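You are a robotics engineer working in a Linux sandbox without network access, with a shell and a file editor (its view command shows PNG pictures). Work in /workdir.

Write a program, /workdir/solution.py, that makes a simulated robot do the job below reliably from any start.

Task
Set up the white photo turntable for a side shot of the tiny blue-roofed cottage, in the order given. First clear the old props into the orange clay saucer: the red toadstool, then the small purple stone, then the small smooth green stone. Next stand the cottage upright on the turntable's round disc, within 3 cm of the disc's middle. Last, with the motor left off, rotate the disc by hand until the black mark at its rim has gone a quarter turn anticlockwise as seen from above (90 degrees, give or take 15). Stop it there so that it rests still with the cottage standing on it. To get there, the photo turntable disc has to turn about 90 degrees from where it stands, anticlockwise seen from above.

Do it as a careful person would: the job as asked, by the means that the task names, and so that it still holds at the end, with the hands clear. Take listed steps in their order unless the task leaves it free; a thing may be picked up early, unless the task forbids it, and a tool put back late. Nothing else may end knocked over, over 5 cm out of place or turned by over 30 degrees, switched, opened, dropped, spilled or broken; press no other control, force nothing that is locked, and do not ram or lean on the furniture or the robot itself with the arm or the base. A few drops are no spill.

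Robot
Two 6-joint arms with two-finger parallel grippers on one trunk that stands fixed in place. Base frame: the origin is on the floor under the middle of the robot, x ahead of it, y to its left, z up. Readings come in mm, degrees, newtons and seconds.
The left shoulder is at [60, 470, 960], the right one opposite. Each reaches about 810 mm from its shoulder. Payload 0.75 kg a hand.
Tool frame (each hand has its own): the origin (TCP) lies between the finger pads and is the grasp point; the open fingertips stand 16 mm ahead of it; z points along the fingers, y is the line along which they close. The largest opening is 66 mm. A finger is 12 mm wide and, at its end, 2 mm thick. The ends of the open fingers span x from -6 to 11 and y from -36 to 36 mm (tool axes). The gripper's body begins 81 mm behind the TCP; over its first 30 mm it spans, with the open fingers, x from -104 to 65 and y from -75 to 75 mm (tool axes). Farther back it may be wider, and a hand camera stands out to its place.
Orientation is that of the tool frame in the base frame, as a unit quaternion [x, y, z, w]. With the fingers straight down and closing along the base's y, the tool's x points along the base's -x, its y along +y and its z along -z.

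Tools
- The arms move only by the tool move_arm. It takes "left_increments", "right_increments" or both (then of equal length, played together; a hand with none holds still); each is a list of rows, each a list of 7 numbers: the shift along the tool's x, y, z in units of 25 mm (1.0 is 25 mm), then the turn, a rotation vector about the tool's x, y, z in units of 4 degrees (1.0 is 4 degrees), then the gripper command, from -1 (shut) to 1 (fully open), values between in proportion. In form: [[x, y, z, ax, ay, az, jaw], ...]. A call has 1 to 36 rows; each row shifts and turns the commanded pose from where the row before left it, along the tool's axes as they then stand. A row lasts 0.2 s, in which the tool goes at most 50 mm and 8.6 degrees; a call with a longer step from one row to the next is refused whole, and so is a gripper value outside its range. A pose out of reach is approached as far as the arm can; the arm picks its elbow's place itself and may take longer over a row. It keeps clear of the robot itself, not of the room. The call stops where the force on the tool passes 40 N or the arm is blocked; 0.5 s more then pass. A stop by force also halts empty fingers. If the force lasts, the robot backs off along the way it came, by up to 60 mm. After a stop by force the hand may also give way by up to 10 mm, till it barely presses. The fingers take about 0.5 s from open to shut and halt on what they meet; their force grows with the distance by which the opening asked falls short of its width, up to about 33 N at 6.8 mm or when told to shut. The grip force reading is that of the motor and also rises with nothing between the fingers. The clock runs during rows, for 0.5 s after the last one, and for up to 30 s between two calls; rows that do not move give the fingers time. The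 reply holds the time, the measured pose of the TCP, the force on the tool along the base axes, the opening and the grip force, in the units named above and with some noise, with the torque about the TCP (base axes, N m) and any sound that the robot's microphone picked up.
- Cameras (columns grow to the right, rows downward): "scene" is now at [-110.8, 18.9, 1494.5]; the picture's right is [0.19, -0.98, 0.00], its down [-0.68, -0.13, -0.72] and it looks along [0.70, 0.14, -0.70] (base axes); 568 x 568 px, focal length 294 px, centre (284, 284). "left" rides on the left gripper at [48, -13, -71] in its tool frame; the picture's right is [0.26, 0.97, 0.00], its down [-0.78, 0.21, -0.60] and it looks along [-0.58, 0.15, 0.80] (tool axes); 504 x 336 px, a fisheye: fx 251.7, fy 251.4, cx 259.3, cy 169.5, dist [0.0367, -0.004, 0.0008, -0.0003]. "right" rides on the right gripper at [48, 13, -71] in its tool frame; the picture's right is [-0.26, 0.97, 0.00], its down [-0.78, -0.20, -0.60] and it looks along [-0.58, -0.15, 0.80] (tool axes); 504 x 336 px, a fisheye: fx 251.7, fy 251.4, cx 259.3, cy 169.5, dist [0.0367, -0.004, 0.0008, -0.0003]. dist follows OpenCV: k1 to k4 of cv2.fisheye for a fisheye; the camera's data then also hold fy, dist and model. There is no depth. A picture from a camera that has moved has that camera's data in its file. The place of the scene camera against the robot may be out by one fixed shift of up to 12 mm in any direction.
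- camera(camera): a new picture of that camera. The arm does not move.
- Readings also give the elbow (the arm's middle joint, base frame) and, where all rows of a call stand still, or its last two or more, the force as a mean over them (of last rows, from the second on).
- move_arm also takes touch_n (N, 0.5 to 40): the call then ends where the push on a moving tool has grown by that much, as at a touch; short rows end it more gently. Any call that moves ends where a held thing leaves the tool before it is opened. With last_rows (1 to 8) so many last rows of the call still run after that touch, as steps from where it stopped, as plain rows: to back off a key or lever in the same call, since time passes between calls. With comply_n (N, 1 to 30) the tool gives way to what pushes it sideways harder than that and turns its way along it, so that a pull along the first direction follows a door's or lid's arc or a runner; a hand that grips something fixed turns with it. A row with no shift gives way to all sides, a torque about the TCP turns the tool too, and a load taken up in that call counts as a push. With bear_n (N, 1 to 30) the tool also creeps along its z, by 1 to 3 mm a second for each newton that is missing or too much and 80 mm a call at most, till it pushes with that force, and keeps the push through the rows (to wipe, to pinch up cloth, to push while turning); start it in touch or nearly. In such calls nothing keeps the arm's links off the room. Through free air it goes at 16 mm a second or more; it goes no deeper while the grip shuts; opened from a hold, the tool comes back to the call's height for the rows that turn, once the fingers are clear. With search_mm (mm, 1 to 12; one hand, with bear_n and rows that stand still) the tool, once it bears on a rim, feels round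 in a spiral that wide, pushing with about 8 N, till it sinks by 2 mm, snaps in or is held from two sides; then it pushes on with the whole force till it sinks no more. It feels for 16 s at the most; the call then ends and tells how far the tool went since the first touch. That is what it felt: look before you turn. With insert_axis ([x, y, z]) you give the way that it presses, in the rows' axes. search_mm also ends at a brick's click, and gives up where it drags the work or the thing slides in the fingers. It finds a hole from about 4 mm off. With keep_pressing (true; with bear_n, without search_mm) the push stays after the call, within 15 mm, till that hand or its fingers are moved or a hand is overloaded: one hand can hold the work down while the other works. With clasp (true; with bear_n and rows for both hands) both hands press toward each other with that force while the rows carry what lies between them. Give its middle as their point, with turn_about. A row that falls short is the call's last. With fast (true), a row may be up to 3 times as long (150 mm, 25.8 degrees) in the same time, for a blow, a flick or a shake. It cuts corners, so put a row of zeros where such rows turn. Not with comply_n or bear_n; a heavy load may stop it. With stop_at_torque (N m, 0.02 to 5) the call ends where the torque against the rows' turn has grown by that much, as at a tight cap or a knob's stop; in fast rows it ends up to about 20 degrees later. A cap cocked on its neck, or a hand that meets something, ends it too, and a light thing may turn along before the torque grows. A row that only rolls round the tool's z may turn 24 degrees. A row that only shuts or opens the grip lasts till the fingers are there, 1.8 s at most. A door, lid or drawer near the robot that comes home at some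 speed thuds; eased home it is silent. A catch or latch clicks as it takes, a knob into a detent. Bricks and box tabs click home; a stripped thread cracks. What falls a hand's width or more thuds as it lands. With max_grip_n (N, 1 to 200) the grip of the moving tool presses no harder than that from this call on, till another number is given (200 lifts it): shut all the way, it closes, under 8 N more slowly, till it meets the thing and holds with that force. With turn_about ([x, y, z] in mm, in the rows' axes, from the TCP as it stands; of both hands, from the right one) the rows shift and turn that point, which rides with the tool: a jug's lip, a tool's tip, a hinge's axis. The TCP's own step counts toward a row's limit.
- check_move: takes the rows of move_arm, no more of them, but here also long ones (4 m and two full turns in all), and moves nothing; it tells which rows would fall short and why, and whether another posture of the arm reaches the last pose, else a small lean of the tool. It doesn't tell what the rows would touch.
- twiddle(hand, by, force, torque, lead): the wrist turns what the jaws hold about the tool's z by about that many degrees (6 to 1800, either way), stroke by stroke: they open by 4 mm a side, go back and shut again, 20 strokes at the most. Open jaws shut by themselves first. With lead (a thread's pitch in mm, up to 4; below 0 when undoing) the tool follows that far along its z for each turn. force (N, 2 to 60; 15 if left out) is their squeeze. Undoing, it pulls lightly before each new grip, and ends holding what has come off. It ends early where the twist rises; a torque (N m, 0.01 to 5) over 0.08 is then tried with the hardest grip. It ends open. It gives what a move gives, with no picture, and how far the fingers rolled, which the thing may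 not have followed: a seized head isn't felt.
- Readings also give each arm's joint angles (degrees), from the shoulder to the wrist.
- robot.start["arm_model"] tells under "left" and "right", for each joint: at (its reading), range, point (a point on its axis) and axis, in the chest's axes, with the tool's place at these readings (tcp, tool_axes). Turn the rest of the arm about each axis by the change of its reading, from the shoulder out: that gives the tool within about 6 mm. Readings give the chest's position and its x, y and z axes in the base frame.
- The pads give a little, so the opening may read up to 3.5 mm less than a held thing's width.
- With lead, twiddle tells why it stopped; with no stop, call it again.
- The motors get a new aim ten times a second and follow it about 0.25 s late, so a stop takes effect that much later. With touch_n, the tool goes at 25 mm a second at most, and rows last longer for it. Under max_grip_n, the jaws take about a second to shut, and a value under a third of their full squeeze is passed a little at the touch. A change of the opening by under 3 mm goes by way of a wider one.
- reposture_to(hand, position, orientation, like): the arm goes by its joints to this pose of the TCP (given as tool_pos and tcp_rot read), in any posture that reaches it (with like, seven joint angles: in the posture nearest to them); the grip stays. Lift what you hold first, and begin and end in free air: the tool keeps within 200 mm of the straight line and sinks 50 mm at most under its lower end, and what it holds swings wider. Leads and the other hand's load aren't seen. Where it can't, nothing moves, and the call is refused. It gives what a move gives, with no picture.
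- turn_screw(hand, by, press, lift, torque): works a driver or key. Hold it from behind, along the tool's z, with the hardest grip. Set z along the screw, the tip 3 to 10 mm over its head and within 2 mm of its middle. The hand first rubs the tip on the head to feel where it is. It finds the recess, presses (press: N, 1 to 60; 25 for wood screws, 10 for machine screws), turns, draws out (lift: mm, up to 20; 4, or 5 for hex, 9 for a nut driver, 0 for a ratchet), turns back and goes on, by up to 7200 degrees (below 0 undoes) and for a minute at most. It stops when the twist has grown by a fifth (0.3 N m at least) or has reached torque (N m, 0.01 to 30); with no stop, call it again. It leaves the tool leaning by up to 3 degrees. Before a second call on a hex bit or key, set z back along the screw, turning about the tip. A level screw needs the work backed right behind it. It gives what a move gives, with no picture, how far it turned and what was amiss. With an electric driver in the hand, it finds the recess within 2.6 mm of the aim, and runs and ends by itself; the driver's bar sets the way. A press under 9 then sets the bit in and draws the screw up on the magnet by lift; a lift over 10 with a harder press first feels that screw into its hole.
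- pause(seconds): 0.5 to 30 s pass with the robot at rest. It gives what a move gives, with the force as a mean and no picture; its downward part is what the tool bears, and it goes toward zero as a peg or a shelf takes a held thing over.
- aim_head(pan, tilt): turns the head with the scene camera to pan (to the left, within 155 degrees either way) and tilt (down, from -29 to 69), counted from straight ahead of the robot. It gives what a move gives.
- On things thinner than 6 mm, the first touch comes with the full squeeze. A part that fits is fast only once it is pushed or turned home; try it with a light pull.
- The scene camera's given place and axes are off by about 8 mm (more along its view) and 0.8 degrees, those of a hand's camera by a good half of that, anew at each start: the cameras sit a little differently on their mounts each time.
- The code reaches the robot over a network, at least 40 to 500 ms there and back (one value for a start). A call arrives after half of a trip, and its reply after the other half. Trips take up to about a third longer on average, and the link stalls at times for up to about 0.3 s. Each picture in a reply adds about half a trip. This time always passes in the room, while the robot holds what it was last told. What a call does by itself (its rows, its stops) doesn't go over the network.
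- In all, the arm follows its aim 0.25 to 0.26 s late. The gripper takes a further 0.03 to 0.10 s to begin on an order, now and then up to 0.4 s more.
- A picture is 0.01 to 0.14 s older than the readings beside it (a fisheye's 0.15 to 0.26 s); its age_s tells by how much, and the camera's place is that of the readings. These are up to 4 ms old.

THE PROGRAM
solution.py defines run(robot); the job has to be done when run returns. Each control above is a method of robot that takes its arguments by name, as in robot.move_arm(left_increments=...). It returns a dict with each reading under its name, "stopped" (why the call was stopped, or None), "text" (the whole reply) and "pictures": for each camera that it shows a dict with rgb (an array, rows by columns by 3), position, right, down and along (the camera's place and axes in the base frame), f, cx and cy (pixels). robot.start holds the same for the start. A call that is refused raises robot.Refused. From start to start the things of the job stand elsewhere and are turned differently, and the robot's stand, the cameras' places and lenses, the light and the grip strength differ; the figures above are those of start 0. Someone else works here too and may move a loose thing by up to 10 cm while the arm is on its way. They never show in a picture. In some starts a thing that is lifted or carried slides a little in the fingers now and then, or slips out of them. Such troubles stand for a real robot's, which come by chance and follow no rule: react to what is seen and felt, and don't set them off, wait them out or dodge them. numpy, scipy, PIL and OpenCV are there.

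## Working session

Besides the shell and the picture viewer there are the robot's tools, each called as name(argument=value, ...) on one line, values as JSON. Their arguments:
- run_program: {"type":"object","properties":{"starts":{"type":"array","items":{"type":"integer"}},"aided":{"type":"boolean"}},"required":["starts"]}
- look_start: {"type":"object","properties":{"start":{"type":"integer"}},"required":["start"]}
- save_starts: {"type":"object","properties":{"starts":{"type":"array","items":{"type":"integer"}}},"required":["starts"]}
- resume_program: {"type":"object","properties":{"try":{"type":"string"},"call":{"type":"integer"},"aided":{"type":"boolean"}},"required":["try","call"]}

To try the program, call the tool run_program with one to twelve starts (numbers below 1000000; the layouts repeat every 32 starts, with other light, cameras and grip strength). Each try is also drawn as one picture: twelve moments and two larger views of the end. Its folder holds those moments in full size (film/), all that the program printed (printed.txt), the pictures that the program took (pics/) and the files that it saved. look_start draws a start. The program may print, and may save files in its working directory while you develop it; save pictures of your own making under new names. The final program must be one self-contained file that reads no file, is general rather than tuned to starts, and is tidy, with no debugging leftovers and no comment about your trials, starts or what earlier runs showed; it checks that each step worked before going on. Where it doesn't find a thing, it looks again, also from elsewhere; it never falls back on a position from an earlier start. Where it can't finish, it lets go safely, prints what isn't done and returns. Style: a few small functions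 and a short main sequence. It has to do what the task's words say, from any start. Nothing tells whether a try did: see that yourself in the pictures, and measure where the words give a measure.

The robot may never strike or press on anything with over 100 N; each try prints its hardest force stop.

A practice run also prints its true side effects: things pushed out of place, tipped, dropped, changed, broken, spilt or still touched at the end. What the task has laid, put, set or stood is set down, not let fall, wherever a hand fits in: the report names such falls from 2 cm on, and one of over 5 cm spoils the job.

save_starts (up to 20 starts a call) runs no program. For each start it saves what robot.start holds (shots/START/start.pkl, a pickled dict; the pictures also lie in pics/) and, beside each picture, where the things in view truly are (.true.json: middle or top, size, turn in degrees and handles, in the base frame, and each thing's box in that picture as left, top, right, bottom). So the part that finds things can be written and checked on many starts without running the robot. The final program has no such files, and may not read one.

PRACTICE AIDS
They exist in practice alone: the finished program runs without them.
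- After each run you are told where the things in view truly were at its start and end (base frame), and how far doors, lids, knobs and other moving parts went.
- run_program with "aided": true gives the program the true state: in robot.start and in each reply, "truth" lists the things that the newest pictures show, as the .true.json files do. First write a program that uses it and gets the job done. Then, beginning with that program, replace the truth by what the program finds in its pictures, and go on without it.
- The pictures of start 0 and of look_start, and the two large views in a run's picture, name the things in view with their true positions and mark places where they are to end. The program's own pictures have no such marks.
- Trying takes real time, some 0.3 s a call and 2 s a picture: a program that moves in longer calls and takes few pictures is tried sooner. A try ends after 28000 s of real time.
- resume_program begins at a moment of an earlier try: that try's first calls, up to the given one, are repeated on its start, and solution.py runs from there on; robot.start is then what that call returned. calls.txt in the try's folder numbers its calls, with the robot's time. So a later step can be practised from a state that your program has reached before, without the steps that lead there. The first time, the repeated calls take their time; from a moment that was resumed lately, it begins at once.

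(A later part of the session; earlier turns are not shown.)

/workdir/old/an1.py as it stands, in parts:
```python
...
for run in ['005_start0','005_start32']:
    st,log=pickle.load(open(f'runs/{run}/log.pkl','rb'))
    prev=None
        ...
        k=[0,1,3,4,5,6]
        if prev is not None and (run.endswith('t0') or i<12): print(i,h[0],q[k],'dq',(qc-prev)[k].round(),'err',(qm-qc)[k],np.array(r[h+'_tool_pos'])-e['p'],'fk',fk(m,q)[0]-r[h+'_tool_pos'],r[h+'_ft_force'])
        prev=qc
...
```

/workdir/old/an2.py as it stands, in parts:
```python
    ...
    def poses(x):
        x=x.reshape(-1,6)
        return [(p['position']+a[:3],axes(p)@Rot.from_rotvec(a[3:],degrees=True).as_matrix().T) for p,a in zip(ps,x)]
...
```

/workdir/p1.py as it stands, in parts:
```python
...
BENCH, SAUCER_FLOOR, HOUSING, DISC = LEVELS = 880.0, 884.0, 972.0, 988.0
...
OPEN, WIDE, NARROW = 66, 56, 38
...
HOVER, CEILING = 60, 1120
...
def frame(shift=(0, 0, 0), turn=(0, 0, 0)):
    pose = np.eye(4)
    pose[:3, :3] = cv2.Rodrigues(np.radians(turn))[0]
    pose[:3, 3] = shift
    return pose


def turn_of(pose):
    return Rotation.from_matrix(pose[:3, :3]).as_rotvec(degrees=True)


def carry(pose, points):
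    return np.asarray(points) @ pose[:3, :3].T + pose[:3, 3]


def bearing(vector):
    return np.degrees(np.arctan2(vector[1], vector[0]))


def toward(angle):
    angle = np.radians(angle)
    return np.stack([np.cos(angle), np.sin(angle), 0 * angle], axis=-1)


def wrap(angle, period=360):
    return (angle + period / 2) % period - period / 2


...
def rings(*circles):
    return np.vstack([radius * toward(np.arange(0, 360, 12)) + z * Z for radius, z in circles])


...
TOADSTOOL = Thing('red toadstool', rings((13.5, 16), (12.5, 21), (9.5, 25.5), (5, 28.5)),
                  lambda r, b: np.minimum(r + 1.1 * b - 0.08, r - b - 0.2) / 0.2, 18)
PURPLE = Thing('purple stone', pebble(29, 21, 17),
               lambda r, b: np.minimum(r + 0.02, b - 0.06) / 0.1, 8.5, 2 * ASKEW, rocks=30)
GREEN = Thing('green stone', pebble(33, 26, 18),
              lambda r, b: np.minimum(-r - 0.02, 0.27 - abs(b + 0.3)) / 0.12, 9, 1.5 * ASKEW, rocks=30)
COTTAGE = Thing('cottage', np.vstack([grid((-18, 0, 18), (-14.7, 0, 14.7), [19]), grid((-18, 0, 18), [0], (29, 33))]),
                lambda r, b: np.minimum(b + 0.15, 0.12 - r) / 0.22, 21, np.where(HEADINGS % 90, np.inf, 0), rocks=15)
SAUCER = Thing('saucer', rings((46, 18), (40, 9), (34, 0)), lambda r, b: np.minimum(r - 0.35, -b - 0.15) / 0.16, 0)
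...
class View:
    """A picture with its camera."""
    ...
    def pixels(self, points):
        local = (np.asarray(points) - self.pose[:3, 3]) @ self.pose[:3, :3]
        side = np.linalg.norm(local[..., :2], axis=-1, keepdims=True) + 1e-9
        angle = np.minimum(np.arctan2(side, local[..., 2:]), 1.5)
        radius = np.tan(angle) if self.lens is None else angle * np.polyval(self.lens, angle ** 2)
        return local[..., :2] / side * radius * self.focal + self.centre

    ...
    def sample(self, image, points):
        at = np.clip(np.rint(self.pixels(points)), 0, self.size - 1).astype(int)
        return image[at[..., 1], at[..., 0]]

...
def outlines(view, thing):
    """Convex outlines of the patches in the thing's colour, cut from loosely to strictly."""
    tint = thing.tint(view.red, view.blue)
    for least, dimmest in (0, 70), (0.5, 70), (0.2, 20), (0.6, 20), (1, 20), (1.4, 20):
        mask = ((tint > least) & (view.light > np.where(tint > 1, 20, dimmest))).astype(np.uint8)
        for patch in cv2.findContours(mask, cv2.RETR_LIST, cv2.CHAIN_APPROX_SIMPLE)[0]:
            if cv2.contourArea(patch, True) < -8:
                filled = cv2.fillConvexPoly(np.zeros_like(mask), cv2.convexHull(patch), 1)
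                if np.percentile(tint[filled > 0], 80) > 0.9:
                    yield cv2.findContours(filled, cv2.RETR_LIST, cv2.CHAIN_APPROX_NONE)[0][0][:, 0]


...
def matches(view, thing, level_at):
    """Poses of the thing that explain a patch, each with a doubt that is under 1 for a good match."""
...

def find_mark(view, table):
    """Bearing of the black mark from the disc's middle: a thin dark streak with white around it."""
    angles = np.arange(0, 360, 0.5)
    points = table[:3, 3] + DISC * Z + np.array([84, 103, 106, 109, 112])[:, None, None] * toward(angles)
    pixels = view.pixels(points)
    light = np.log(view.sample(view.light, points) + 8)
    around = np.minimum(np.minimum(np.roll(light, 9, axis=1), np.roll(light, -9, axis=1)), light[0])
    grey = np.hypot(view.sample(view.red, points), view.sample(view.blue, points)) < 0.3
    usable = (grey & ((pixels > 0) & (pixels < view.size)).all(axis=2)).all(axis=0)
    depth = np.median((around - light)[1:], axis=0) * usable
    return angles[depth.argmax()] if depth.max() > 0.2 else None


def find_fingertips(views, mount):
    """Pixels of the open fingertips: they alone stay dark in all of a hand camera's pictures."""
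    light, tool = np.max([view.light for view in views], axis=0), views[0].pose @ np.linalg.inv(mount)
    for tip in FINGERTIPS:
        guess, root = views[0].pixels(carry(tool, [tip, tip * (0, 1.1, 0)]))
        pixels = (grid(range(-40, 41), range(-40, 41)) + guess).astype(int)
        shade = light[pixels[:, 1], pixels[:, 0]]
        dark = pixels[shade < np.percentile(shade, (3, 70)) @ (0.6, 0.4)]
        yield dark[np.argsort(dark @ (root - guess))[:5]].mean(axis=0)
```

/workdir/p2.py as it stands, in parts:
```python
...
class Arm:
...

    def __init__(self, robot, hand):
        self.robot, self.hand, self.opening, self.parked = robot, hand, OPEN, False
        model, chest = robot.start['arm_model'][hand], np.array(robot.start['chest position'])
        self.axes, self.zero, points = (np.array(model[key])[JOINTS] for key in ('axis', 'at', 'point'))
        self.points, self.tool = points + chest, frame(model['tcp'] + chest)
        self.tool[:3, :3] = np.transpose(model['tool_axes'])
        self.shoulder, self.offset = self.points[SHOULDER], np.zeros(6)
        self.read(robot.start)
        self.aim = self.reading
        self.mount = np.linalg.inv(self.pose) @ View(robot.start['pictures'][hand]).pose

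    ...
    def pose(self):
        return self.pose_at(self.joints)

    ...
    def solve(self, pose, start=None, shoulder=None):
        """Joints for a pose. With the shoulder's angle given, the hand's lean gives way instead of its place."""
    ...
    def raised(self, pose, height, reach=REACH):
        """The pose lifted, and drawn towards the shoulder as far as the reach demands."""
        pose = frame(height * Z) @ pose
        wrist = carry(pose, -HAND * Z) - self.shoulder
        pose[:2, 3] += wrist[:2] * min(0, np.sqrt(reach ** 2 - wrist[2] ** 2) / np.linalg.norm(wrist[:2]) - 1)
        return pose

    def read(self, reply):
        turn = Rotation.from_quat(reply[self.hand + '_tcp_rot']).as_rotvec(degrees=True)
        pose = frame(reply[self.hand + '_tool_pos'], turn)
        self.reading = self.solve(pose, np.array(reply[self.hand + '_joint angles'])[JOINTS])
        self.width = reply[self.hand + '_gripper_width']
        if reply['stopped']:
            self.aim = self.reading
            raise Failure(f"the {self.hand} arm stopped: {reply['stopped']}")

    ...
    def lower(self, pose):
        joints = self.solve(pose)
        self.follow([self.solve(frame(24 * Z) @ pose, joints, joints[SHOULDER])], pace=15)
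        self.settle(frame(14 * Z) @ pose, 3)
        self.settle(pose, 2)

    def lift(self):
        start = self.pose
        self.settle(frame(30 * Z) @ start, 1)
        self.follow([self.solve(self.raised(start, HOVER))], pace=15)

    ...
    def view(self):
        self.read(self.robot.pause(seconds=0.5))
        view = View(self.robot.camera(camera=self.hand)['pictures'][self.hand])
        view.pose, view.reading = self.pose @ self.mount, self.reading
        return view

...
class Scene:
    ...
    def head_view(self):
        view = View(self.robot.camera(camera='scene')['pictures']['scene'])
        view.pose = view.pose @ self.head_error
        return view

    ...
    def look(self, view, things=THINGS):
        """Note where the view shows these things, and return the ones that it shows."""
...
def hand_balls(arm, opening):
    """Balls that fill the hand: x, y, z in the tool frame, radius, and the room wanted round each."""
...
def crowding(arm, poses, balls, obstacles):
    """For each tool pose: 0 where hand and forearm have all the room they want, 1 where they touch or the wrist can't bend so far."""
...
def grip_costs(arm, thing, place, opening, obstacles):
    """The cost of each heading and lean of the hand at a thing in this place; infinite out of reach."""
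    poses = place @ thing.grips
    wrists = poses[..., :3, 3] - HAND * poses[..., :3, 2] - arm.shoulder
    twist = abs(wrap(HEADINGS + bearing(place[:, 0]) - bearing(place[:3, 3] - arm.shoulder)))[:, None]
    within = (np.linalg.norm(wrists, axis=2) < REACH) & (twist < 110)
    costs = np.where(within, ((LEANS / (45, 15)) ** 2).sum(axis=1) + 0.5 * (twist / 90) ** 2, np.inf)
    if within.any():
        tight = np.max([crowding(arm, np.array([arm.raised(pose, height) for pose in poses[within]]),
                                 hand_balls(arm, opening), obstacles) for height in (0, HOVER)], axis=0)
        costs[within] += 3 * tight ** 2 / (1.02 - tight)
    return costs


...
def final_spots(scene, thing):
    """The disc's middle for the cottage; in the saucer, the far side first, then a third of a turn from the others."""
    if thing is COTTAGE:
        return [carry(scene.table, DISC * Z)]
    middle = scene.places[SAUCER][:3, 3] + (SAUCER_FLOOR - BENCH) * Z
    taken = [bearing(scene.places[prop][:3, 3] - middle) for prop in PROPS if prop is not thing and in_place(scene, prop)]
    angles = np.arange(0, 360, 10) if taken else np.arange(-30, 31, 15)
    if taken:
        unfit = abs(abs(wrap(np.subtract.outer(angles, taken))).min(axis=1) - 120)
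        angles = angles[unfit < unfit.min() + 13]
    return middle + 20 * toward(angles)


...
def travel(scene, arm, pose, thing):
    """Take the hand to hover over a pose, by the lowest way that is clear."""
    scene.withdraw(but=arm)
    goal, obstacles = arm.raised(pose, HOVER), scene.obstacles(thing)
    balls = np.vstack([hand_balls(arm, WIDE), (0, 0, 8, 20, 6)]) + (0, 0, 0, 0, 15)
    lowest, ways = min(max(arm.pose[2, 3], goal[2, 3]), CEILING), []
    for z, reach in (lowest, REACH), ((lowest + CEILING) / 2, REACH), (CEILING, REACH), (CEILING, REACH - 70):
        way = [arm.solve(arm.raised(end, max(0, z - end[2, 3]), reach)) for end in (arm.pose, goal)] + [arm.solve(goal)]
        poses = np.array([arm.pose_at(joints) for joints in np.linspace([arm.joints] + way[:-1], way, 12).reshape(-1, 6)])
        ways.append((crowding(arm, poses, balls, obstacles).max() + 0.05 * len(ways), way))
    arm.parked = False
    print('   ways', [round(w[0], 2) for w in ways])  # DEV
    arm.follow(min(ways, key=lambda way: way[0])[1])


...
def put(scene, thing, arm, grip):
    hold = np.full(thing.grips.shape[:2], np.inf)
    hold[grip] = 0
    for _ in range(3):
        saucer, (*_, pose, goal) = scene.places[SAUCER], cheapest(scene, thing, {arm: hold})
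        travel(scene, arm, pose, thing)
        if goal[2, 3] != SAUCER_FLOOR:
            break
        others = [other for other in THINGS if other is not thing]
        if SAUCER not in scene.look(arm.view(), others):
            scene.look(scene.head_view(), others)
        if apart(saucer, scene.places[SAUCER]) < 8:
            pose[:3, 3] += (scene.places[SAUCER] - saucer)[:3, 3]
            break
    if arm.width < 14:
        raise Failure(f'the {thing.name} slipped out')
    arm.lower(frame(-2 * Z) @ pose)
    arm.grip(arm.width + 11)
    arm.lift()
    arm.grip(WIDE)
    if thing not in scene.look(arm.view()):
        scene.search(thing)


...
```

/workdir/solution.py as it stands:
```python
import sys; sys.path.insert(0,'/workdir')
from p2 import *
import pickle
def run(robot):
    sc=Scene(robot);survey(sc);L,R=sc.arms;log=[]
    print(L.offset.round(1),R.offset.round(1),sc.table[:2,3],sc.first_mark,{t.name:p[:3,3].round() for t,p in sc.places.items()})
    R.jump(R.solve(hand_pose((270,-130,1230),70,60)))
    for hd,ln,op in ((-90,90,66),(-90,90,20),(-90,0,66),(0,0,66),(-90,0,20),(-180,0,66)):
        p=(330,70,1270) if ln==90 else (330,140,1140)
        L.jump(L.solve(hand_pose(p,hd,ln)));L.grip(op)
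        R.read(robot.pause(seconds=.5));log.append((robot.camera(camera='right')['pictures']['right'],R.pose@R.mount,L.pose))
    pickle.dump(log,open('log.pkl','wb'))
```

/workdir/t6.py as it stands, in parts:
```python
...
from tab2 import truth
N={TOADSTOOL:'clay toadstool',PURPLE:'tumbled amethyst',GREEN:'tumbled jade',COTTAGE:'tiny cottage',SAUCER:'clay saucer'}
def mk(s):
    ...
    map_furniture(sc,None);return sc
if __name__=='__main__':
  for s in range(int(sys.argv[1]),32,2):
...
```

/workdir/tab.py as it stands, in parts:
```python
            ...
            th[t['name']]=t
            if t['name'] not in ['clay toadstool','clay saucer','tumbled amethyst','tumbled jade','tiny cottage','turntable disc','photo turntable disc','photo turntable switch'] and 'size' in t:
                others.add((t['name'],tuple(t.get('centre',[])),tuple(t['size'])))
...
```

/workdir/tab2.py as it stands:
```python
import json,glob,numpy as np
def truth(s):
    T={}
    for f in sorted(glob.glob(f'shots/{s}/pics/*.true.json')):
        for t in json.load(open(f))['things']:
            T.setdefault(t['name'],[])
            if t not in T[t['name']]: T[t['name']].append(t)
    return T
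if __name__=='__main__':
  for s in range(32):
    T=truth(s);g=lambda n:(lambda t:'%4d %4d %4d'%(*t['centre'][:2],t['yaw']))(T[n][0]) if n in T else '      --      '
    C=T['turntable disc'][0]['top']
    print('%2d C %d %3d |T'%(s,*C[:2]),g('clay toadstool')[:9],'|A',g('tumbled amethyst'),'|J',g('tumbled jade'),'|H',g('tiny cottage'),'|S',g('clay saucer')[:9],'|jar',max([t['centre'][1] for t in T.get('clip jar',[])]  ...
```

```bash
cd /workdir && cat > dev.py <<'E'
import sys; sys.path.insert(0,'/workdir')
import p2,p1,pickle,numpy as np,traceback
from p2 import *
np.set_printoptions(precision=1,suppress=True,linewidth=200)
N={TOADSTOOL:'clay toadstool',PURPLE:'tumbled amethyst',GREEN:'tumbled jade',COTTAGE:'tiny cottage',SAUCER:'clay saucer'}
class Spy:
    def __init__(s,r): s.r=r;s.start=r.start;s.Refused=r.Refused;s.T={};s.t=0;s.f=open('dev.txt','w');s.shown={};s.note(r.start)
    def log(s,*a): print('%5.0f'%s.t,*a,file=s.f,flush=True)
    def note(s,rep):
        s.t=rep.get('time',s.t)
        if 'left_ft_force' in rep: s.last=rep
        for t in rep.get('truth',[]): s.T[t['name']]=t
        if rep.get('stopped'): s.log('STOPPED',rep['stopped'])
        for l in rep['text'].split('\n'):
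            if any(w in l.lower() for w in('sound','thud','click','short')): s.log('TEXT',l[:200])
    def changes(s):
        for n,t in s.T.items():
            if n in N.values() or n=='photo turntable disc':
                k=(t['centre'],t.get('yaw',t.get('now')),t.get('tilt'))
                if s.shown.get(n)!=k: s.shown[n]=k;s.log('      TRUE',n,*k)
    def __getattr__(s,n):
        def f(**k):
            rep=getattr(s.r,n)(**k);s.note(rep)
            if n=='camera': s.pic=rep['pictures'][k['camera']];s.changes()
            return rep
        return f
def run(robot,main=None):
    R=Spy(robot);V=[]
    def pr(*a):
        R.log(*a)
        if not str(a[0]).startswith('   '): print(*a)
    p2.print=pr
    def after(cls,name,fn):
        old=getattr(cls,name)
        def new(self,*a,**k):
            r=old(self,*a,**k);fn(self,r,*a,**k);return r
        setattr(cls,name,new)
    def vi(v,r,pic): v.n=len(V);V.append((v,pic,dict(R.T)))
    after(View,'__init__',vi)
    after(Arm,'lower',lambda a,r,p,*x,**k:R.log('   lower',a.hand,'err',(a.pose-p)[:3,3],turn_of(np.linalg.solve(p,a.pose)),'lag',a.aim-a.reading,'F',R.last[a.hand+'_ft_force']))
    after(Arm,'grip',lambda a,r,o:o!=OPEN and R.log('   grip',round(o),a.width,R.last[a.hand+'_finger_force'],a.pose[:3,3]))
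    after(Arm,'lift',lambda a,r,*x:R.log('   lift',a.width,a.pose[:3,3]))
    def lk(s,r,v,*a,**k):
        if r or not a: R.log('   look',v.n,*['%s%s%d'%(t.name[:3],s.places[t][:3,3].round(),bearing(s.places[t][:,0])) for t in r])
        R.scene=s
    after(Scene,'look',lk)
    try: (main or p2.run)(R)
    except Exception: R.log(traceback.format_exc());raise
    finally:
        sc=getattr(R,'__dict__').get('scene')
        pickle.dump(dict(views=[(pic,v.pose,T) for v,pic,T in V],table=sc and sc.table,furniture=sc and sc.furniture,start=robot.start,arms=sc and [(a.offset,a.mount) for a in sc.arms]),open('log.pkl','wb'))
E
cp dev.py solution.py
```

```text
(no output)
```

run_program(starts=[0,9], aided=true)

```text
start 0: the program ran to its end; ended at 398 s after 224 calls; force stops 0; side effects: none; picture: runs/009_start0/film.png
truly, at the start (base frame, mm): clay toadstool middle [464.0, 146.0, 1002.0], turned 28.0 degrees; clay saucer middle [370.0, -28.0, 889.0], turned -2.0 degrees; tumbled amethyst middle [491.0, 279.0, 997.0], turned -55.0 degrees; tumbled jade middle [385.0, -129.0, 889.0], turned 180.0 degrees; tiny cottage middle [470.0, -35.0, 898.0], turned -2.0 degrees; turntable disc top [490.0, 220.0, 988.0], turned -90.0 degrees; photo turntable disc middle [490.0, 220.0, 982.0], turned to 0.0 degrees (shut 0.0, open 360.0); clip jar clip middle [374.0, -504.0, 1047.0], turned to 0.0 degrees (shut 0.0, open 150.0); clip jar lid middle [429.0, -504.0, 1052.0], turned to -0.0 degrees (shut 0.0, open 220.0); clip jar clip middle [374.0, -344.0, 1047.0], turned to 0.0 degrees (shut 0.0, open 150.0); clip jar lid middle [429.0, -344.0, 1052.0], turned to -0.0 degrees (shut 0.0, open 220.0); clip jar middle [430.0, -504.0, 962.0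], turned -90.0 degrees; small spray bottle trigger middle [539.0, -564.0, 1060.0], turned to -0.0 degrees (shut 0.0, open 20.0); photo turntable switch middle [327.0, 320.0, 932.0], turned to 0.0 degrees (shut 0.0, open 90.0); clip jar middle [430.0, -344.0, 962.0], turned -90.0 degrees; small spray bottle middle [570.0, -564.0, 992.0], turned 0.0 degrees
truly, at the end (base frame, mm): clay toadstool middle [377.0, -35.0, 898.0], turned 9.0 degrees; clay saucer middle [363.0, -28.0, 889.0], turned -6.0 degrees; tumbled amethyst middle [365.0, -7.0, 893.0], turned -98.0 degrees; tumbled jade middle [348.0, -32.0, 893.0], turned -164.0 degrees; tiny cottage middle [486.0, 217.0, 1006.0], turned 60.0 degrees; turntable disc top [490.0, 220.0, 988.0], turned -1.0 degrees; photo turntable disc middle [490.0, 220.0, 982.0], turned to -271.1 degrees (shut 0.0, open 360.0); clip jar clip middle [374.0, -504.0, 1047.0], turned to 0.0 degrees (shut 0.0, open 150.0); clip jar lid middle [429.0, -504.0, 1052.0], turned to -0.0 degrees (shut 0.0, open 220.0); twine reel crank middle [440.0, 680.0, 1045.0], turned to -0.0 degrees (shut 0.0, open 360.0); small spray bottle trigger middle [539.0, -564.0, 1060.0], turned to -0.0 degrees (shut 0.0, open 20.0); clip jar clip middle [374.0, -344.0, 1047.0], turned to 0.0 degrees (shut 0.0, open 150.0); clip jar lid middle [429.0, -344.0, 1052.0], turned to -0.0 degrees (shut 0.0, open 220.0); clip jar middle [430.0, -504.0, 962.0], turned -90.0 degrees; small spray bottle middle [570.0, -564.0, 992.0], turned 0.0 degrees; photo turntable switch middle [327.0, 320.0, 932.0], turned to 0.0 degrees (shut 0.0, open 90.0)
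truly, parts that move: photo turntable disc turns from 0 (shut) to 360 (open) degrees: 0 at the start, -271.1 to 0.7 on the way, -271.1 at the end; clip jar clip turns from 0 (shut) to 150 (open) degrees: 0 at the start, 0 to 0 on the way, 0 at the end; clip jar lid turns from 0 (shut) to 220 (open) degrees: -0 at the start, -0 to -0 on the way, -0 at the end; clip jar clip turns from 0 (shut) to 150 (open) degrees: 0 at the start, 0 to 0 on the way, 0 at the end; clip jar lid turns from 0 (shut) to 220 (open) degrees: -0 at the start, -0 to -0 on the way, -0 at the end; small spray bottle trigger turns from 0 (shut) to 20 (open) degrees: -0 at the start, -0 to -0 on the way, -0 at the end; photo turntable switch turns from 0 (shut) to 90 (open) degrees: 0 at the start, 0 to 0 on the way, 0 at the end; twine reel crank turns from 0 (shut) to 360 (open) degrees: -0 at the start, -0 to -0 on the way, -0 at the end

start 9: the program ran to its end; ended at 514 s after 279 calls; force stops 0; side effects: none; picture: runs/009_start9/film.png
truly, at the start (base frame, mm): clay toadstool middle [565.0, 262.0, 1002.0], turned -135.0 degrees; clay saucer middle [349.0, -37.0, 889.0], turned -69.0 degrees; tumbled amethyst middle [510.0, 194.0, 997.0], turned 87.0 degrees; tumbled jade middle [345.0, -200.0, 889.0], turned -51.0 degrees; tiny cottage middle [448.0, -83.0, 898.0], turned -1.0 degrees; turntable disc top [490.0, 220.0, 988.0], turned -90.0 degrees; photo turntable disc middle [490.0, 220.0, 982.0], turned to 0.0 degrees (shut 0.0, open 360.0); clip jar clip middle [374.0, -498.0, 1047.0], turned to 0.0 degrees (shut 0.0, open 150.0); clip jar lid middle [429.0, -498.0, 1052.0], turned to -0.0 degrees (shut 0.0, open 220.0); clip jar clip middle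 [374.0, -338.0, 1047.0], turned to 0.0 degrees (shut 0.0, open 150.0); clip jar lid middle [429.0, -338.0, 1052.0], turned to -0.0 degrees (shut 0.0, open 220.0); clip jar middle [430.0, -498.0, 962.0], turned -90.0 degrees; small spray bottle trigger middle [539.0, -558.0, 1060.0], turned to -0.0 degrees (shut 0.0, open 20.0); photo turntable switch middle [327.0, 320.0, 932.0], turned to 0.0 degrees (shut 0.0, open 90.0); clip jar middle [430.0, -338.0, 962.0], turned -90.0 degrees; small spray bottle middle [570.0, -558.0, 992.0], turned 0.0 degrees
truly, at the end (base frame, mm): clay toadstool middle [361.0, -40.0, 898.0], turned -111.0 degrees; clay saucer middle [349.0, -28.0, 889.0], turned -72.0 degrees; tumbled amethyst middle [347.0, -8.0, 893.0], turned 81.0 degrees; tumbled jade middle [331.0, -34.0, 893.0], turned -156.0 degrees; tiny cottage middle [491.0, 227.0, 1006.0], turned 25.0 degrees; turntable disc top [490.0, 220.0, 988.0], turned -128.0 degrees; photo turntable disc middle [490.0, 220.0, 982.0], turned to -38.1 degrees (shut 0.0, open 360.0); clip jar clip middle [374.0, -498.0, 1047.0], turned to 0.0 degrees (shut 0.0, open 150.0); clip jar lid middle [429.0, -498.0, 1052.0], turned to -0.0 degrees (shut 0.0, open 220.0); twine reel crank middle [440.0, 680.0, 1045.0], turned to -0.0 degrees (shut 0.0, open 360.0); small spray bottle trigger middle [539.0, -558.0, 1060.0], turned to -0.0 degrees (shut 0.0, open 20.0); clip jar clip middle [374.0, -338.0, 1047.0], turned to 0.0 degrees (shut 0.0, open 150.0); clip jar lid middle [429.0, -338.0, 1052.0], turned to -0.0 degrees (shut 0.0, open 220.0); clip jar middle [430.0, -498.0, 962.0], turned -90.0 degrees; small spray bottle middle [570.0, -558.0, 992.0], turned 0.0 degrees; clip jar middle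 [430.0, -338.0, 962.0], turned -90.0 degrees
truly, parts that move: photo turntable disc turns from 0 (shut) to 360 (open) degrees: 0 at the start, -38.1 to 92.4 on the way, -38.1 at the end; clip jar clip turns from 0 (shut) to 150 (open) degrees: 0 at the start, 0 to 0 on the way, 0 at the end; clip jar lid turns from 0 (shut) to 220 (open) degrees: -0 at the start, -0 to -0 on the way, -0 at the end; clip jar clip turns from 0 (shut) to 150 (open) degrees: 0 at the start, 0 to 0 on the way, 0 at the end; clip jar lid turns from 0 (shut) to 220 (open) degrees: -0 at the start, -0 to -0 on the way, -0 at the end; small spray bottle trigger turns from 0 (shut) to 20 (open) degrees: -0 at the start, -0 to -0 on the way, -0 at the end; photo turntable switch turns from 0 (shut) to 90 (open) degrees: 0 at the start, 0 to 0 on the way, 0 at the end; twine reel crank turns from 0 (shut) to 360 (open) degrees: -0 at the start, -0 to -0 on the way, -0 at the end
Not done: the disc does not come to a quarter turn
```

```bash
cd /workdir && cat runs/009_start0/dev.txt | cut -c1-190; grep -E "mark|photo" runs/009_start9/dev.txt
```

```text
    5       TRUE clay toadstool [464.0, 146.0, 1002.0] 28.0 0
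    5       TRUE clay saucer [370.0, -28.0, 889.0] -2.0 0
    5       TRUE tumbled amethyst [491.0, 279.0, 997.0] -55.0 0
    5       TRUE tumbled jade [385.0, -129.0, 889.0] 180.0 0
    5       TRUE tiny cottage [470.0, -35.0, 898.0] -2.0 0
    5       TRUE photo turntable disc [490.0, 220.0, 982.0] 0.0 None
   50    look 3 red[471. 150. 988.]0 pur[498. 282. 988.]-44
   50    look 4 cot[478. -34. 880.]19 gre[ 388. -127.  880.]42
   50    look 6 sau[375. -23. 880.]0
   50    look 14 sau[374. -25. 880.]0 cot[478. -33. 880.]179 red[470. 149. 988.]0 pur[498. 282. 988.]147 gre[ 390. -126.  880.]-9
   50    look 15 sau[374. -25. 880.]0 cot[478. -33. 880.]179 red[470. 149. 988.]0 pur[498. 282. 988.]147 gre[ 390. -126.  880.]-9
   50    plan red toadstool 0.1 left 315 [10, 0] 10 [391. -35. 884.]
   50    ways [np.float64(0.0), np.float64(0.05), np.float64(0.1), np.float64(0.15)]
   76    look 16 sau[376. -25. 880.]0 red[471. 150. 988.]0 pur[498. 282. 988.]123 gre[ 390. -127.  880.]7
   82    lower left err [ 0.   0.4 -0.6] [ 0.   0.4 -0.2] lag [-0.  -2.  -0.5  0.2  0.1 -0.4] F [18.8, -13.0, 7.0]
   84    grip 0 24.6 19.0 [ 472.1  147.6 1010.3]
   88    lift 24.6 [ 472.8  147.3 1068.8]
   88    plan red toadstool 0.1 left 315 [10, 0] 10 [393. -35. 884.]
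   88    ways [np.float64(0.0), np.float64(0.05), np.float64(0.1), np.float64(0.15)]
   93       TRUE clay toadstool [383.0, -31.0, 956.0] 27.0 1
   93       TRUE photo turntable disc [490.0, 220.0, 982.0] -0.2 None
   93    look 18 sau[374. -24. 880.]0 pur[498. 282. 988.]147 gre[ 390. -126.  880.]-9
  102    lower left err [-1.8 -0.4  0.8] [0.2 0.6 0.2] lag [ 0.  -2.4  0.2 -0.1 -0.3  0.3] F [-3.1, 2.9, -4.1]
  103    grip 33 32.8 0.1 [391.8 -36.1 905.4]
  107    lift 32.8 [387.6 -29.7 954.3]
  108    grip 56 55.7 0.0 [387.5 -29.6 962.9]
  110       TRUE clay toadstool [383.0, -36.0, 898.0] 10.0 0
  110    look 19 sau[376. -24. 880.]0 red[390. -33. 884.]0
  115    look 20 sau[374. -25. 880.]0 cot[478. -33. 880.]179 red[388. -34. 884.]0 pur[498. 282. 988.]142 gre[ 390. -126.  880.]-9
  115    plan purple stone 0.0 left 180 [0, 0] 0 [370.  -5. 884.]
  115    ways [np.float64(0.0), np.float64(0.05), np.float64(0.1), np.float64(0.15)]
  125    look 21 red[388. -37. 884.]0 pur[499. 283. 988.]131
  131    lower left err [ 0.3 -0.5  1.2] [ 0.1  0.2 -0. ] lag [-0.2 -2.1  0.4  0.1 -0.4  0. ] F [18.7, -8.0, 5.8]
  133    grip 0 19.0 18.9 [ 501.6  279.9 1006.6]
  137    lift 19.0 [ 501.6  281.2 1065.9]
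  137    plan purple stone 0.1 left 180 [0, 0] 0 [374.  -5. 884.]
  137    ways [np.float64(0.0), np.float64(0.05), np.float64(0.1), np.float64(0.15)]
  143       TRUE tumbled amethyst [364.0, -3.0, 950.0] -98.0 2
  143       TRUE photo turntable disc [490.0, 220.0, 982.0] -0.0 None
  143    look 22 cot[477. -33. 880.]-1 gre[ 390. -126.  880.]26
  143    look 23 sau[372. -24. 880.]0 red[389. -35. 884.]0 gre[ 390. -126.  880.]0
  152    lower left err [ 0.5 -1.3  4.4] [-0.2 -0.2  0.3] lag [-0.3 -0.3  0.6 -0.  -0.2  0.4] F [14.6, -22.4, 16.1]
  153    grip 30 30.1 0.3 [372.3  -8.1 901.5]
  157    lift 30.0 [370.6  -3.3 956.1]
  158    grip 56 56.0 0.2 [370.6  -3.3 955.6]
  160       TRUE clay toadstool [384.0, -36.0, 898.0] 10.0 0
  160       TRUE clay saucer [371.0, -28.0, 889.0] -2.0 0
  160       TRUE tumbled amethyst [368.0, -7.0, 893.0] -100.0 0
  160    look 24 sau[376. -25. 880.]0 red[390. -34. 884.]0 pur[375.  -6. 884.]93 gre[ 389. -128.  880.]22
  166    look 25 sau[374. -24. 880.]0 cot[478. -33. 880.]-1 pur[376.  -4. 884.]84 gre[ 390. -126.  880.]-9
  166    plan green stone 0.3 right 0 [0, 0] 0 [355. -31. 884.]
  166    ways [np.float64(0.0), np.float64(0.05), np.float64(0.1), np.float64(0.15)]
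  176    look 26 sau[378. -24. 880.]0 gre[ 392. -125.  880.]-4
  182    lower right err [0.5 1.  0.3] [ 0.3  0.1 -0.2] lag [ 0.  -0.6  0.6  0.1 -0.6  0.1] F [4.3, 4.8, 6.6]
  184    grip 0 24.4 18.5 [ 396.  -124.4  896.5]
  188    lift 24.4 [ 397.  -124.4  950.8]
  188    plan green stone 0.4 right 0 [0, 0] 0 [359. -31. 884.]
  188    ways [np.float64(0.0), np.float64(0.05), np.float64(0.1), np.float64(0.15)]
  192       TRUE tumbled jade [352.0, -34.0, 953.0] -160.0 0
  192    look 27 cot[478. -32. 880.]-2
  192    look 28 sau[374. -24. 880.]0 pur[376.  -4. 884.]84
  201    lower right err [ 1.1 -0.2  0.9] [0.4 0.2 0.2] lag [ 0.2 -0.7  0.   0.  -0.1 -0.1] F [7.4, 8.9, 10.2]
  203    grip 35 35.3 0.0 [360.  -29.9 900.6]
  206    lift 35.3 [360.5 -29.9 952.3]
  208    grip 56 56.3 0.2 [361.1 -29.6 954.3]
  209       TRUE clay toadstool [377.0, -35.0, 898.0] 9.0 0
  209       TRUE clay saucer [363.0, -28.0, 889.0] -6.0 0
  209       TRUE tumbled amethyst [365.0, -7.0, 893.0] -98.0 0
  209       TRUE tumbled jade [348.0, -32.0, 893.0] -164.0 0
  209    look 29 sau[369. -24. 880.]0 cot[479. -32. 880.]-2 pur[372.  -4. 884.]87 gre[354. -28. 884.]15
  215    look 30 sau[366. -24. 880.]0 cot[478. -33. 880.]179 red[381. -32. 884.]0 pur[372.  -4. 884.]81 gre[353. -27. 884.]17
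  215    plan cottage 1.3 left 180 [35, 0] 30 [498. 224. 988.]
  215    ways [np.float64(0.0), np.float64(0.05), np.float64(0.1), np.float64(0.15)]
  227    look 31 cot[479. -31. 880.]177
  235    lower left err [-0.5  0.5 -1.9] [-0.6  0.2 -0.1] lag [ 0.2 -0.9 -1.1 -0.4  0.3  0. ] F [-2.0, 2.2, 0.4]
  238    grip 0 28.1 18.2 [478.9 -30.9 903.5]
  241    lift 28.1 [474.7 -24.9 949.2]
  241    plan cottage 0.6 left 180 [35, 0] 30 [498. 224. 988.]
  241    ways [np.float64(0.0), np.float64(0.05), np.float64(0.1), np.float64(0.15)]
  253    lower left err [ 0.6  1.3 -0. ] [-0.2  0.4  0.2] lag [ 0.1 -0.4  0.2  0.4 -0.6  0.1] F [3.3, -2.0, 7.8]
  255    grip 39 39.2 0.0 [ 499.2  224.6 1011.7]
  258    lift 39.2 [ 500.6  225.1 1067.4]
  260    grip 56 56.1 0.0 [ 500.7  225.1 1068.4]
  261       TRUE tiny cottage [487.0, 224.0, 1006.0] -29.0 0
  261    look 32 cot[497. 226. 988.]151
  270    mark 330.0 -60.0
  270    ways [np.float64(0.0), np.float64(0.05), np.float64(0.1), np.float64(0.15)]
  284    lower left err [-0.3 -1.5  1.2] [ 0.2 -0.1 -0.1] lag [-0.3 -0.3  0.4 -0.3 -0.6 -0.2] F [3.5, -4.9, 12.6]
  293    lift 0.0 [ 453.8  312.6 1063.1]
  301       TRUE tiny cottage [492.0, 224.0, 1006.0] -91.0 0
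  301       TRUE photo turntable disc [490.0, 220.0, 982.0] -62.3 None
  301    mark 330.0 -60.0
  301    ways [np.float64(0.0), np.float64(0.05), np.float64(0.1), np.float64(0.15)]
  314    lower left err [ 0.2 -2.9  1.5] [ 0.2 -0.2 -0.1] lag [-0.2 -0.4  0.6 -0.1 -0.4 -0.4] F [7.9, -7.6, 14.7]
  323    lift 0.0 [ 453.4  310.  1062.9]
  332       TRUE tiny cottage [495.0, 220.0, 1006.0] -154.0 0
  332       TRUE photo turntable disc [490.0, 220.0, 982.0] -125.0 None
  332    mark 330.5 -60.5
  332    ways [np.float64(0.0), np.float64(0.05), np.float64(0.1), np.float64(0.15)]
  343    lower left err [-0.2 -1.7  1.3] [ 0.4 -0.2 -0.1] lag [-0.3 -0.2  0.6 -0.8 -0.6 -0. ] F [6.7, -7.6, 16.8]
  352    lift 0.0 [ 454.8  309.9 1063.3]
  361       TRUE tiny cottage [492.0, 216.0, 1006.0] 142.0 0
  361       TRUE photo turntable disc [490.0, 220.0, 982.0] -188.4 None
  361    mark 350.5 -80.5
  361    ways [np.float64(0.0), np.float64(0.05), np.float64(0.1), np.float64(0.15)]
  375    lower left err [ 0.1 -0.4  1.7] [ 0.2 -1.3  0.1] lag [ 0.  -1.6  0.2  0.  -0.2 -0. ] F [13.2, -9.8, 8.3]
  385    lift 0.0 [ 469.1  320.1 1064.8]
  394       TRUE tiny cottage [486.0, 217.0, 1006.0] 60.0 0
  394       TRUE photo turntable disc [490.0, 220.0, 982.0] -271.1 None
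  394    mark 268.5 1.5
  395    grip 77 65.9 0.0 [ 387.4  221.1 1131.6]
    5       TRUE photo turntable disc [490.0, 220.0, 982.0] 0.0 None
  256       TRUE photo turntable disc [490.0, 220.0, 982.0] 0.7 None
  273    mark 181.5 88.5
  304       TRUE photo turntable disc [490.0, 220.0, 982.0] 90.3 None
  304    mark 331.5 -61.5
  332       TRUE photo turntable disc [490.0, 220.0, 982.0] 27.9 None
  332    mark 330.5 -60.5
  360       TRUE photo turntable disc [490.0, 220.0, 982.0] -34.3 None
  360    mark 146.0 124.0
  392       TRUE photo turntable disc [490.0, 220.0, 982.0] 64.8 None
  392    mark 331.5 -61.5
  419       TRUE photo turntable disc [490.0, 220.0, 982.0] 0.8 None
  419    mark 181.5 88.5
  451       TRUE photo turntable disc [490.0, 220.0, 982.0] 92.0 None
  451    mark 332.0 -62.0
  481       TRUE photo turntable disc [490.0, 220.0, 982.0] 26.4 None
  481    mark 331.0 -61.0
  510       TRUE photo turntable disc [490.0, 220.0, 982.0] -38.1 None
```

```bash
cd /workdir && cat > show.py <<'E'
from p2 import *
import pickle,sys
def load(run):
    d=pickle.load(open(f'runs/{run}/log.pkl','rb'));V=[]
    for pic,pose,T in d['views']:
        v=View(pic);v.pose=pose;v.rgb=pic['rgb'];v.T=T;V.append(v)
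    return d,V
def sheet(ims,n=3):
    h=max(i.shape[0] for i in ims);w=max(i.shape[1] for i in ims)
    ims=[cv2.copyMakeBorder(i,0,h-i.shape[0],0,w-i.shape[1],0) for i in ims]
    while len(ims)%n: ims.append(0*ims[0])
    cv2.imwrite('v/a.png',np.vstack([np.hstack(ims[i:i+n]) for i in range(0,len(ims),n)]))
if __name__=='__main__':
    ims=[]
    for a in sys.argv[1:]:
        if 'start' in a: d,V=load(a);continue
        v=V[int(a)];im=v.rgb[...,::-1]
        if v.lens is None:
            u=v.pixels(carry(d['table'],(0,-230,900)));im=cv2.resize(cv2.getRectSubPix(im.copy(),(252,168),tuple(map(float,u))),None,fx=2,fy=2,interpolation=cv2.INTER_CUBIC)
        im=im.copy();cv2.putText(im,a,(3,16),0,.6,(0,255,255),2);ims.append(im)
    sheet(ims,min(3,len(ims)))
E
python show.py 009_start0 33 36 37 19 29 32 18 22 27
```

```text
(no output)
```

View /workdir/v/a.png

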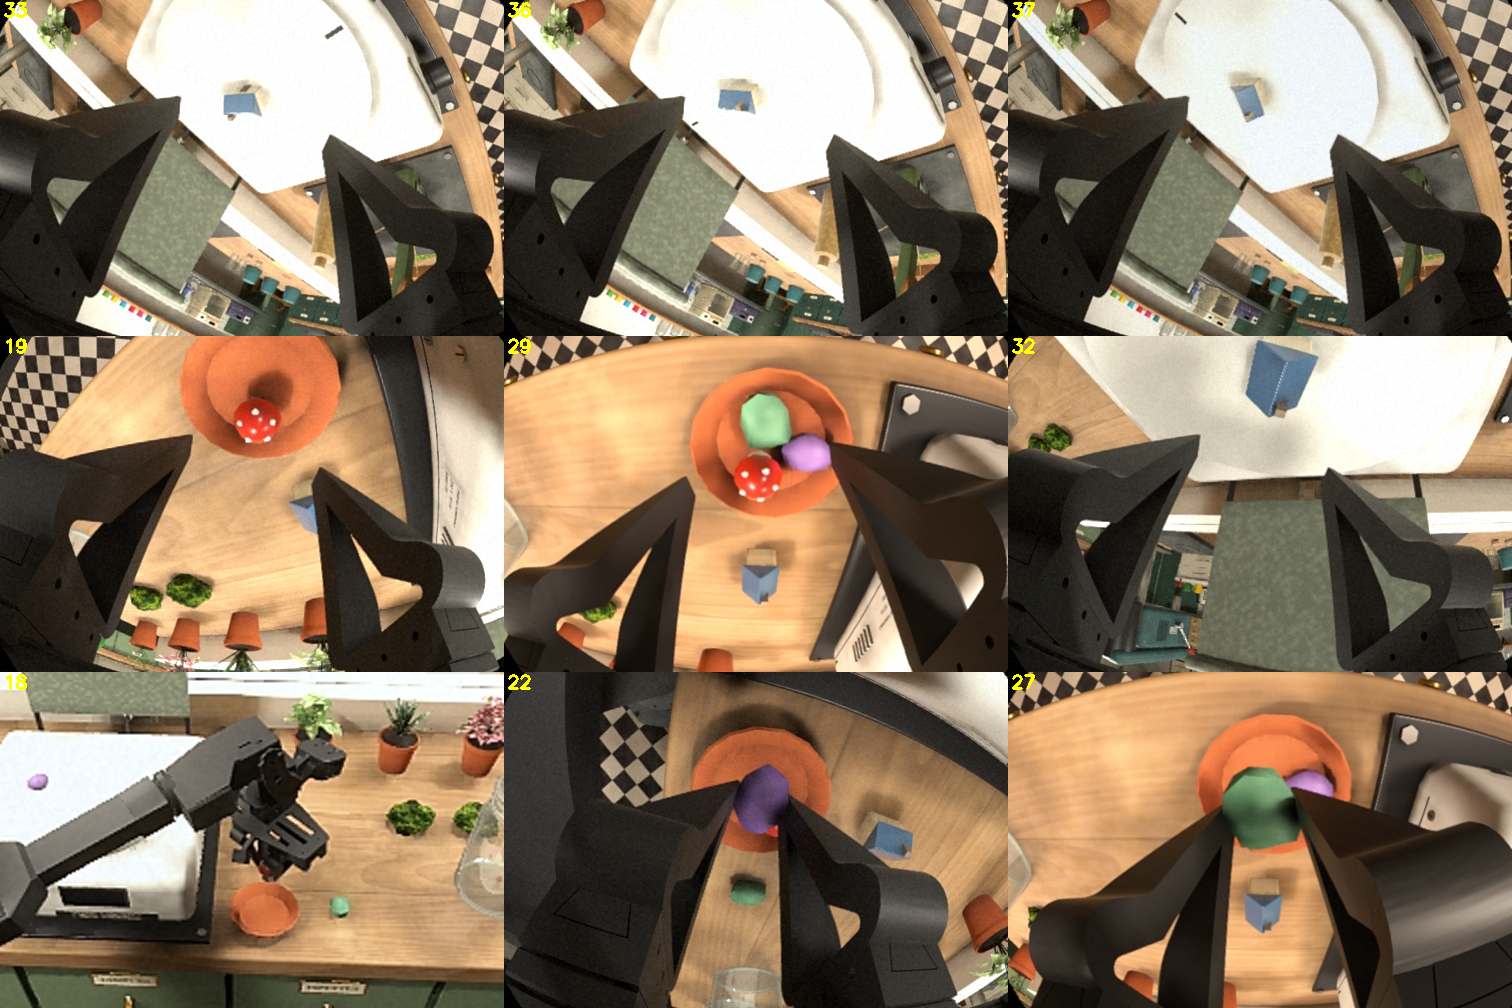

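```bash
cd /workdir && python - <<'E'
s=open('p1.py').read()
s=s.replace("np.array([84, 103, 106, 109, 112])","np.array([84, 123, 136, 103, 106, 109, 112])")
s=s.replace('''    around = np.minimum(np.minimum(np.roll(light, 9, axis=1), np.roll(light, -9, axis=1)), light[0])
''','''    beside = np.minimum(np.roll(light, 9, axis=1), np.roll(light, -9, axis=1))
    around = np.minimum(beside, np.minimum(light[0], light[1:3].max(axis=0)))
''').replace("(around - light)[1:]","(around - light)[3:]")
s=s.replace("(1, 20), (1.4, 20):","(1, 20), (1.4, 20), (2.4, 20):")
open('p1.py','w').write(s)
s=open('p2.py').read()
s=s.replace('''    def read(self, reply):''','''    def over(self, pose):
        """Where the hand waits before going down to a pose, with that place in its camera's view."""
        return self.raised(frame(-HOVER * pose[:3, 2] * (1, 1, 0)) @ pose, HOVER)

    def read(self, reply):''')
s=s.replace("self.raised(start, HOVER)","self.over(start)").replace("arm.raised(pose, HOVER), scene","arm.over(pose), scene")
s=s.replace('''        tight = np.max([crowding(arm, np.array([arm.raised(pose, height) for pose in poses[within]]),
                                 hand_balls(arm, opening), obstacles) for height in (0, HOVER)], axis=0)
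''','''        stages = poses[within], np.array([arm.over(pose) for pose in poses[within]])
        tight = np.max([crowding(arm, stage, hand_balls(arm, opening), obstacles) for stage in stages], axis=0)
''')
s=s.replace("middle + 20 * toward(angles)","middle + 18 * toward(angles)")
s=s.replace('''        if SAUCER not in scene.look(arm.view(), others):
            scene.look(scene.head_view(), others)''','''        if SAUCER not in scene.look(scene.head_view(), others):
            scene.look(arm.view(), others)''')
s=s.replace("    print('   ways', [round(w[0], 2) for w in ways])  # DEV","    if ways[0][0] > 0.3: print('   ways', np.round([100 * w[0] for w in ways]))  # DEV")
open('p2.py','w').write(s)
E
python - <<'E'
from show import *
for r in('009_start0','009_start9'):
    d,V=load(r);print([(i,find_mark(v,d['table']),round((v.T['photo turntable disc']['now']+180)%360)) for i,v in enumerate(V) if i>2 and find_mark(v,d['table']) is not None])
d,V=load('009_start0')
for i in(19,24,25,29,30):
    v=V[i];t=TOADSTOOL.tint(v.red,v.blue);c=np.array(v.T['clay toadstool']['centre'])+(6,3,7);s=np.array(v.T['clay saucer']['centre'])+(6,3,0)
    print(i,np.percentile(v.sample(t,c+rings((4,0),(8,0))),[20,50,80]).round(1),np.percentile(v.sample(t,s+rings((38,0))),[20,50,80,100]).round(1),np.percentile(v.sample(t,c+rings((19,0))),[20,50,80,100]).round(1),[round(m[0],2) for m in matches(v,TOADSTOOL,lambda p,t:884 if abs(p[1]+30)<50 else None)])
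E
(OMP_NUM_THREADS=1 python t6.py 0 > o0.txt 2>&1 & OMP_NUM_THREADS=1 python t6.py 1 > o1.txt 2>&1; wait); sort -n o0.txt o1.txt | grep -E "FAIL| ([5-9]|[0-9][0-9])\.[0-9] "
```

```text
[(5, np.float64(198.5), 180), (16, np.float64(319.0), 180), (33, np.float64(180.0), 180), (37, np.float64(268.5), 269)]
[(3, np.float64(180.0), 180), (5, np.float64(196.5), 180), (12, np.float64(178.0), 180), (35, np.float64(181.0), 181), (36, np.float64(181.5), 181), (37, np.float64(270.0), 270), (39, np.float64(146.0), 146), (41, np.float64(181.5), 181), (42, np.float64(271.5), 272), (44, np.float64(142.5), 142)]
19 [2.7 3.7 4.1] [-0.   0.1  0.3  1. ] [0.1 0.2 0.3 0.5] [np.float64(0.82), np.float64(0.66), np.float64(0.34), np.float64(0.27), np.float64(0.63)]
24 [2.4 3.7 4.1] [0.1 0.2 0.3 1.8] [0.1 0.3 0.5 0.8] [np.float64(1.0), np.float64(0.62), np.float64(0.36), np.float64(0.29), np.float64(0.68)]
25 [1.5 2.1 2.6] [-0.2  0.   0.5  1.7] [-0.   0.2  0.8  1.5] [np.float64(1.9), np.float64(0.91)]
29 [1.7 3.4 4. ] [-0.   0.2  0.3  1.2] [0.1 0.1 0.3 1.6] [np.float64(0.99)]
30 [1.7 2.4 3.4] [-0.1  0.   0.4  1.8] [-0.   0.2  0.8  2.2] [np.float64(0.73), np.float64(0.64)]
20 |    0.9 l 330 30 /30 |    0.4 l 180 20 /20 |    1.9 r 285 20 /20 |    5.7 r 180 40 /35   0.1 l  90 10 /10  t6
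23 |    0.4 l 345 20 /20 |    0.3 l   0 10 /10 |    0.7 r 195 10 /20 |    6.9 r   0 50 /45   0.4 l 270 20 /20  t5
29 |    1.0 l 315 25 /25 |    1.5 l 180 20 /20 |    0.8 r   0 10 / 0 |    5.1 r 180 10 /10   0.9 l  90 30 /30  t12
31 |    2.1 l 330 45 /45 |    1.8 l 165 30 /25 |    0.6 r  15 10 /10 |    9.3 r 180 20 /20   4.8 l  90 50+/47  t9
```

```bash
cd /workdir && python - <<'E'
s=open('p1.py').read()
a=s.index('def find_mark');b=s.index('def find_fingertips')
s=s[:a]+'''def find_mark(view, table):
    """Bearing of the black mark from the disc's middle: a short dark streak with white all round it."""
    angles, radii = np.arange(0, 360, 0.5), np.arange(88, 129, 2)
    points = table[:3, 3] + DISC * Z + radii[:, None, None] * toward(angles)
    pixels, light = view.pixels(points), np.log(view.sample(view.light, points) + 8)
    ends = [np.roll(light[[0, -1]], shift, axis=1) for shift in range(-9, 10)]
    around = np.vstack(ends + [np.roll(light, shift, axis=1) for shift in (-9, 9)]).min(axis=0)
    grey = np.hypot(view.sample(view.red, points), view.sample(view.blue, points)) < 0.35
    usable = (grey & ((pixels > 0) & (pixels < view.size)).all(axis=2)).all(axis=0)
    depth = (around - np.median(light[abs(radii - 108) < 7], axis=0)) * usable
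    return float(angles[depth.argmax()]) if depth.max() > 0.1 else None


'''+s[b:]
s=s.replace("(1.4, 20), (2.4, 20):","(1.4, 20), (1.8, 20), (2.2, 20):")
open('p1.py','w').write(s)
E
cat > t9.py <<'E'
from show import *
import glob
for r in sorted(sum([glob.glob(f'runs/{a}*') for a in sys.argv[1:]],[])):
    d,V=load(r[5:]);print(r,*['%d%s:%.0f'%(i,'h'*(v.lens is None),wrap(find_mark(v,d['table'])-v.T['photo turntable disc']['now']-180)) for i,v in enumerate(V) if i>2 and find_mark(v,d['table']) is not None])
E
python t9.py 009
```

```text
runs/009_start0 3:-0 33:0 37:-0
runs/009_start9 3:0 21:2 35:0 36:0 37:-1 39:0 41:0 42:-0 44:1
```

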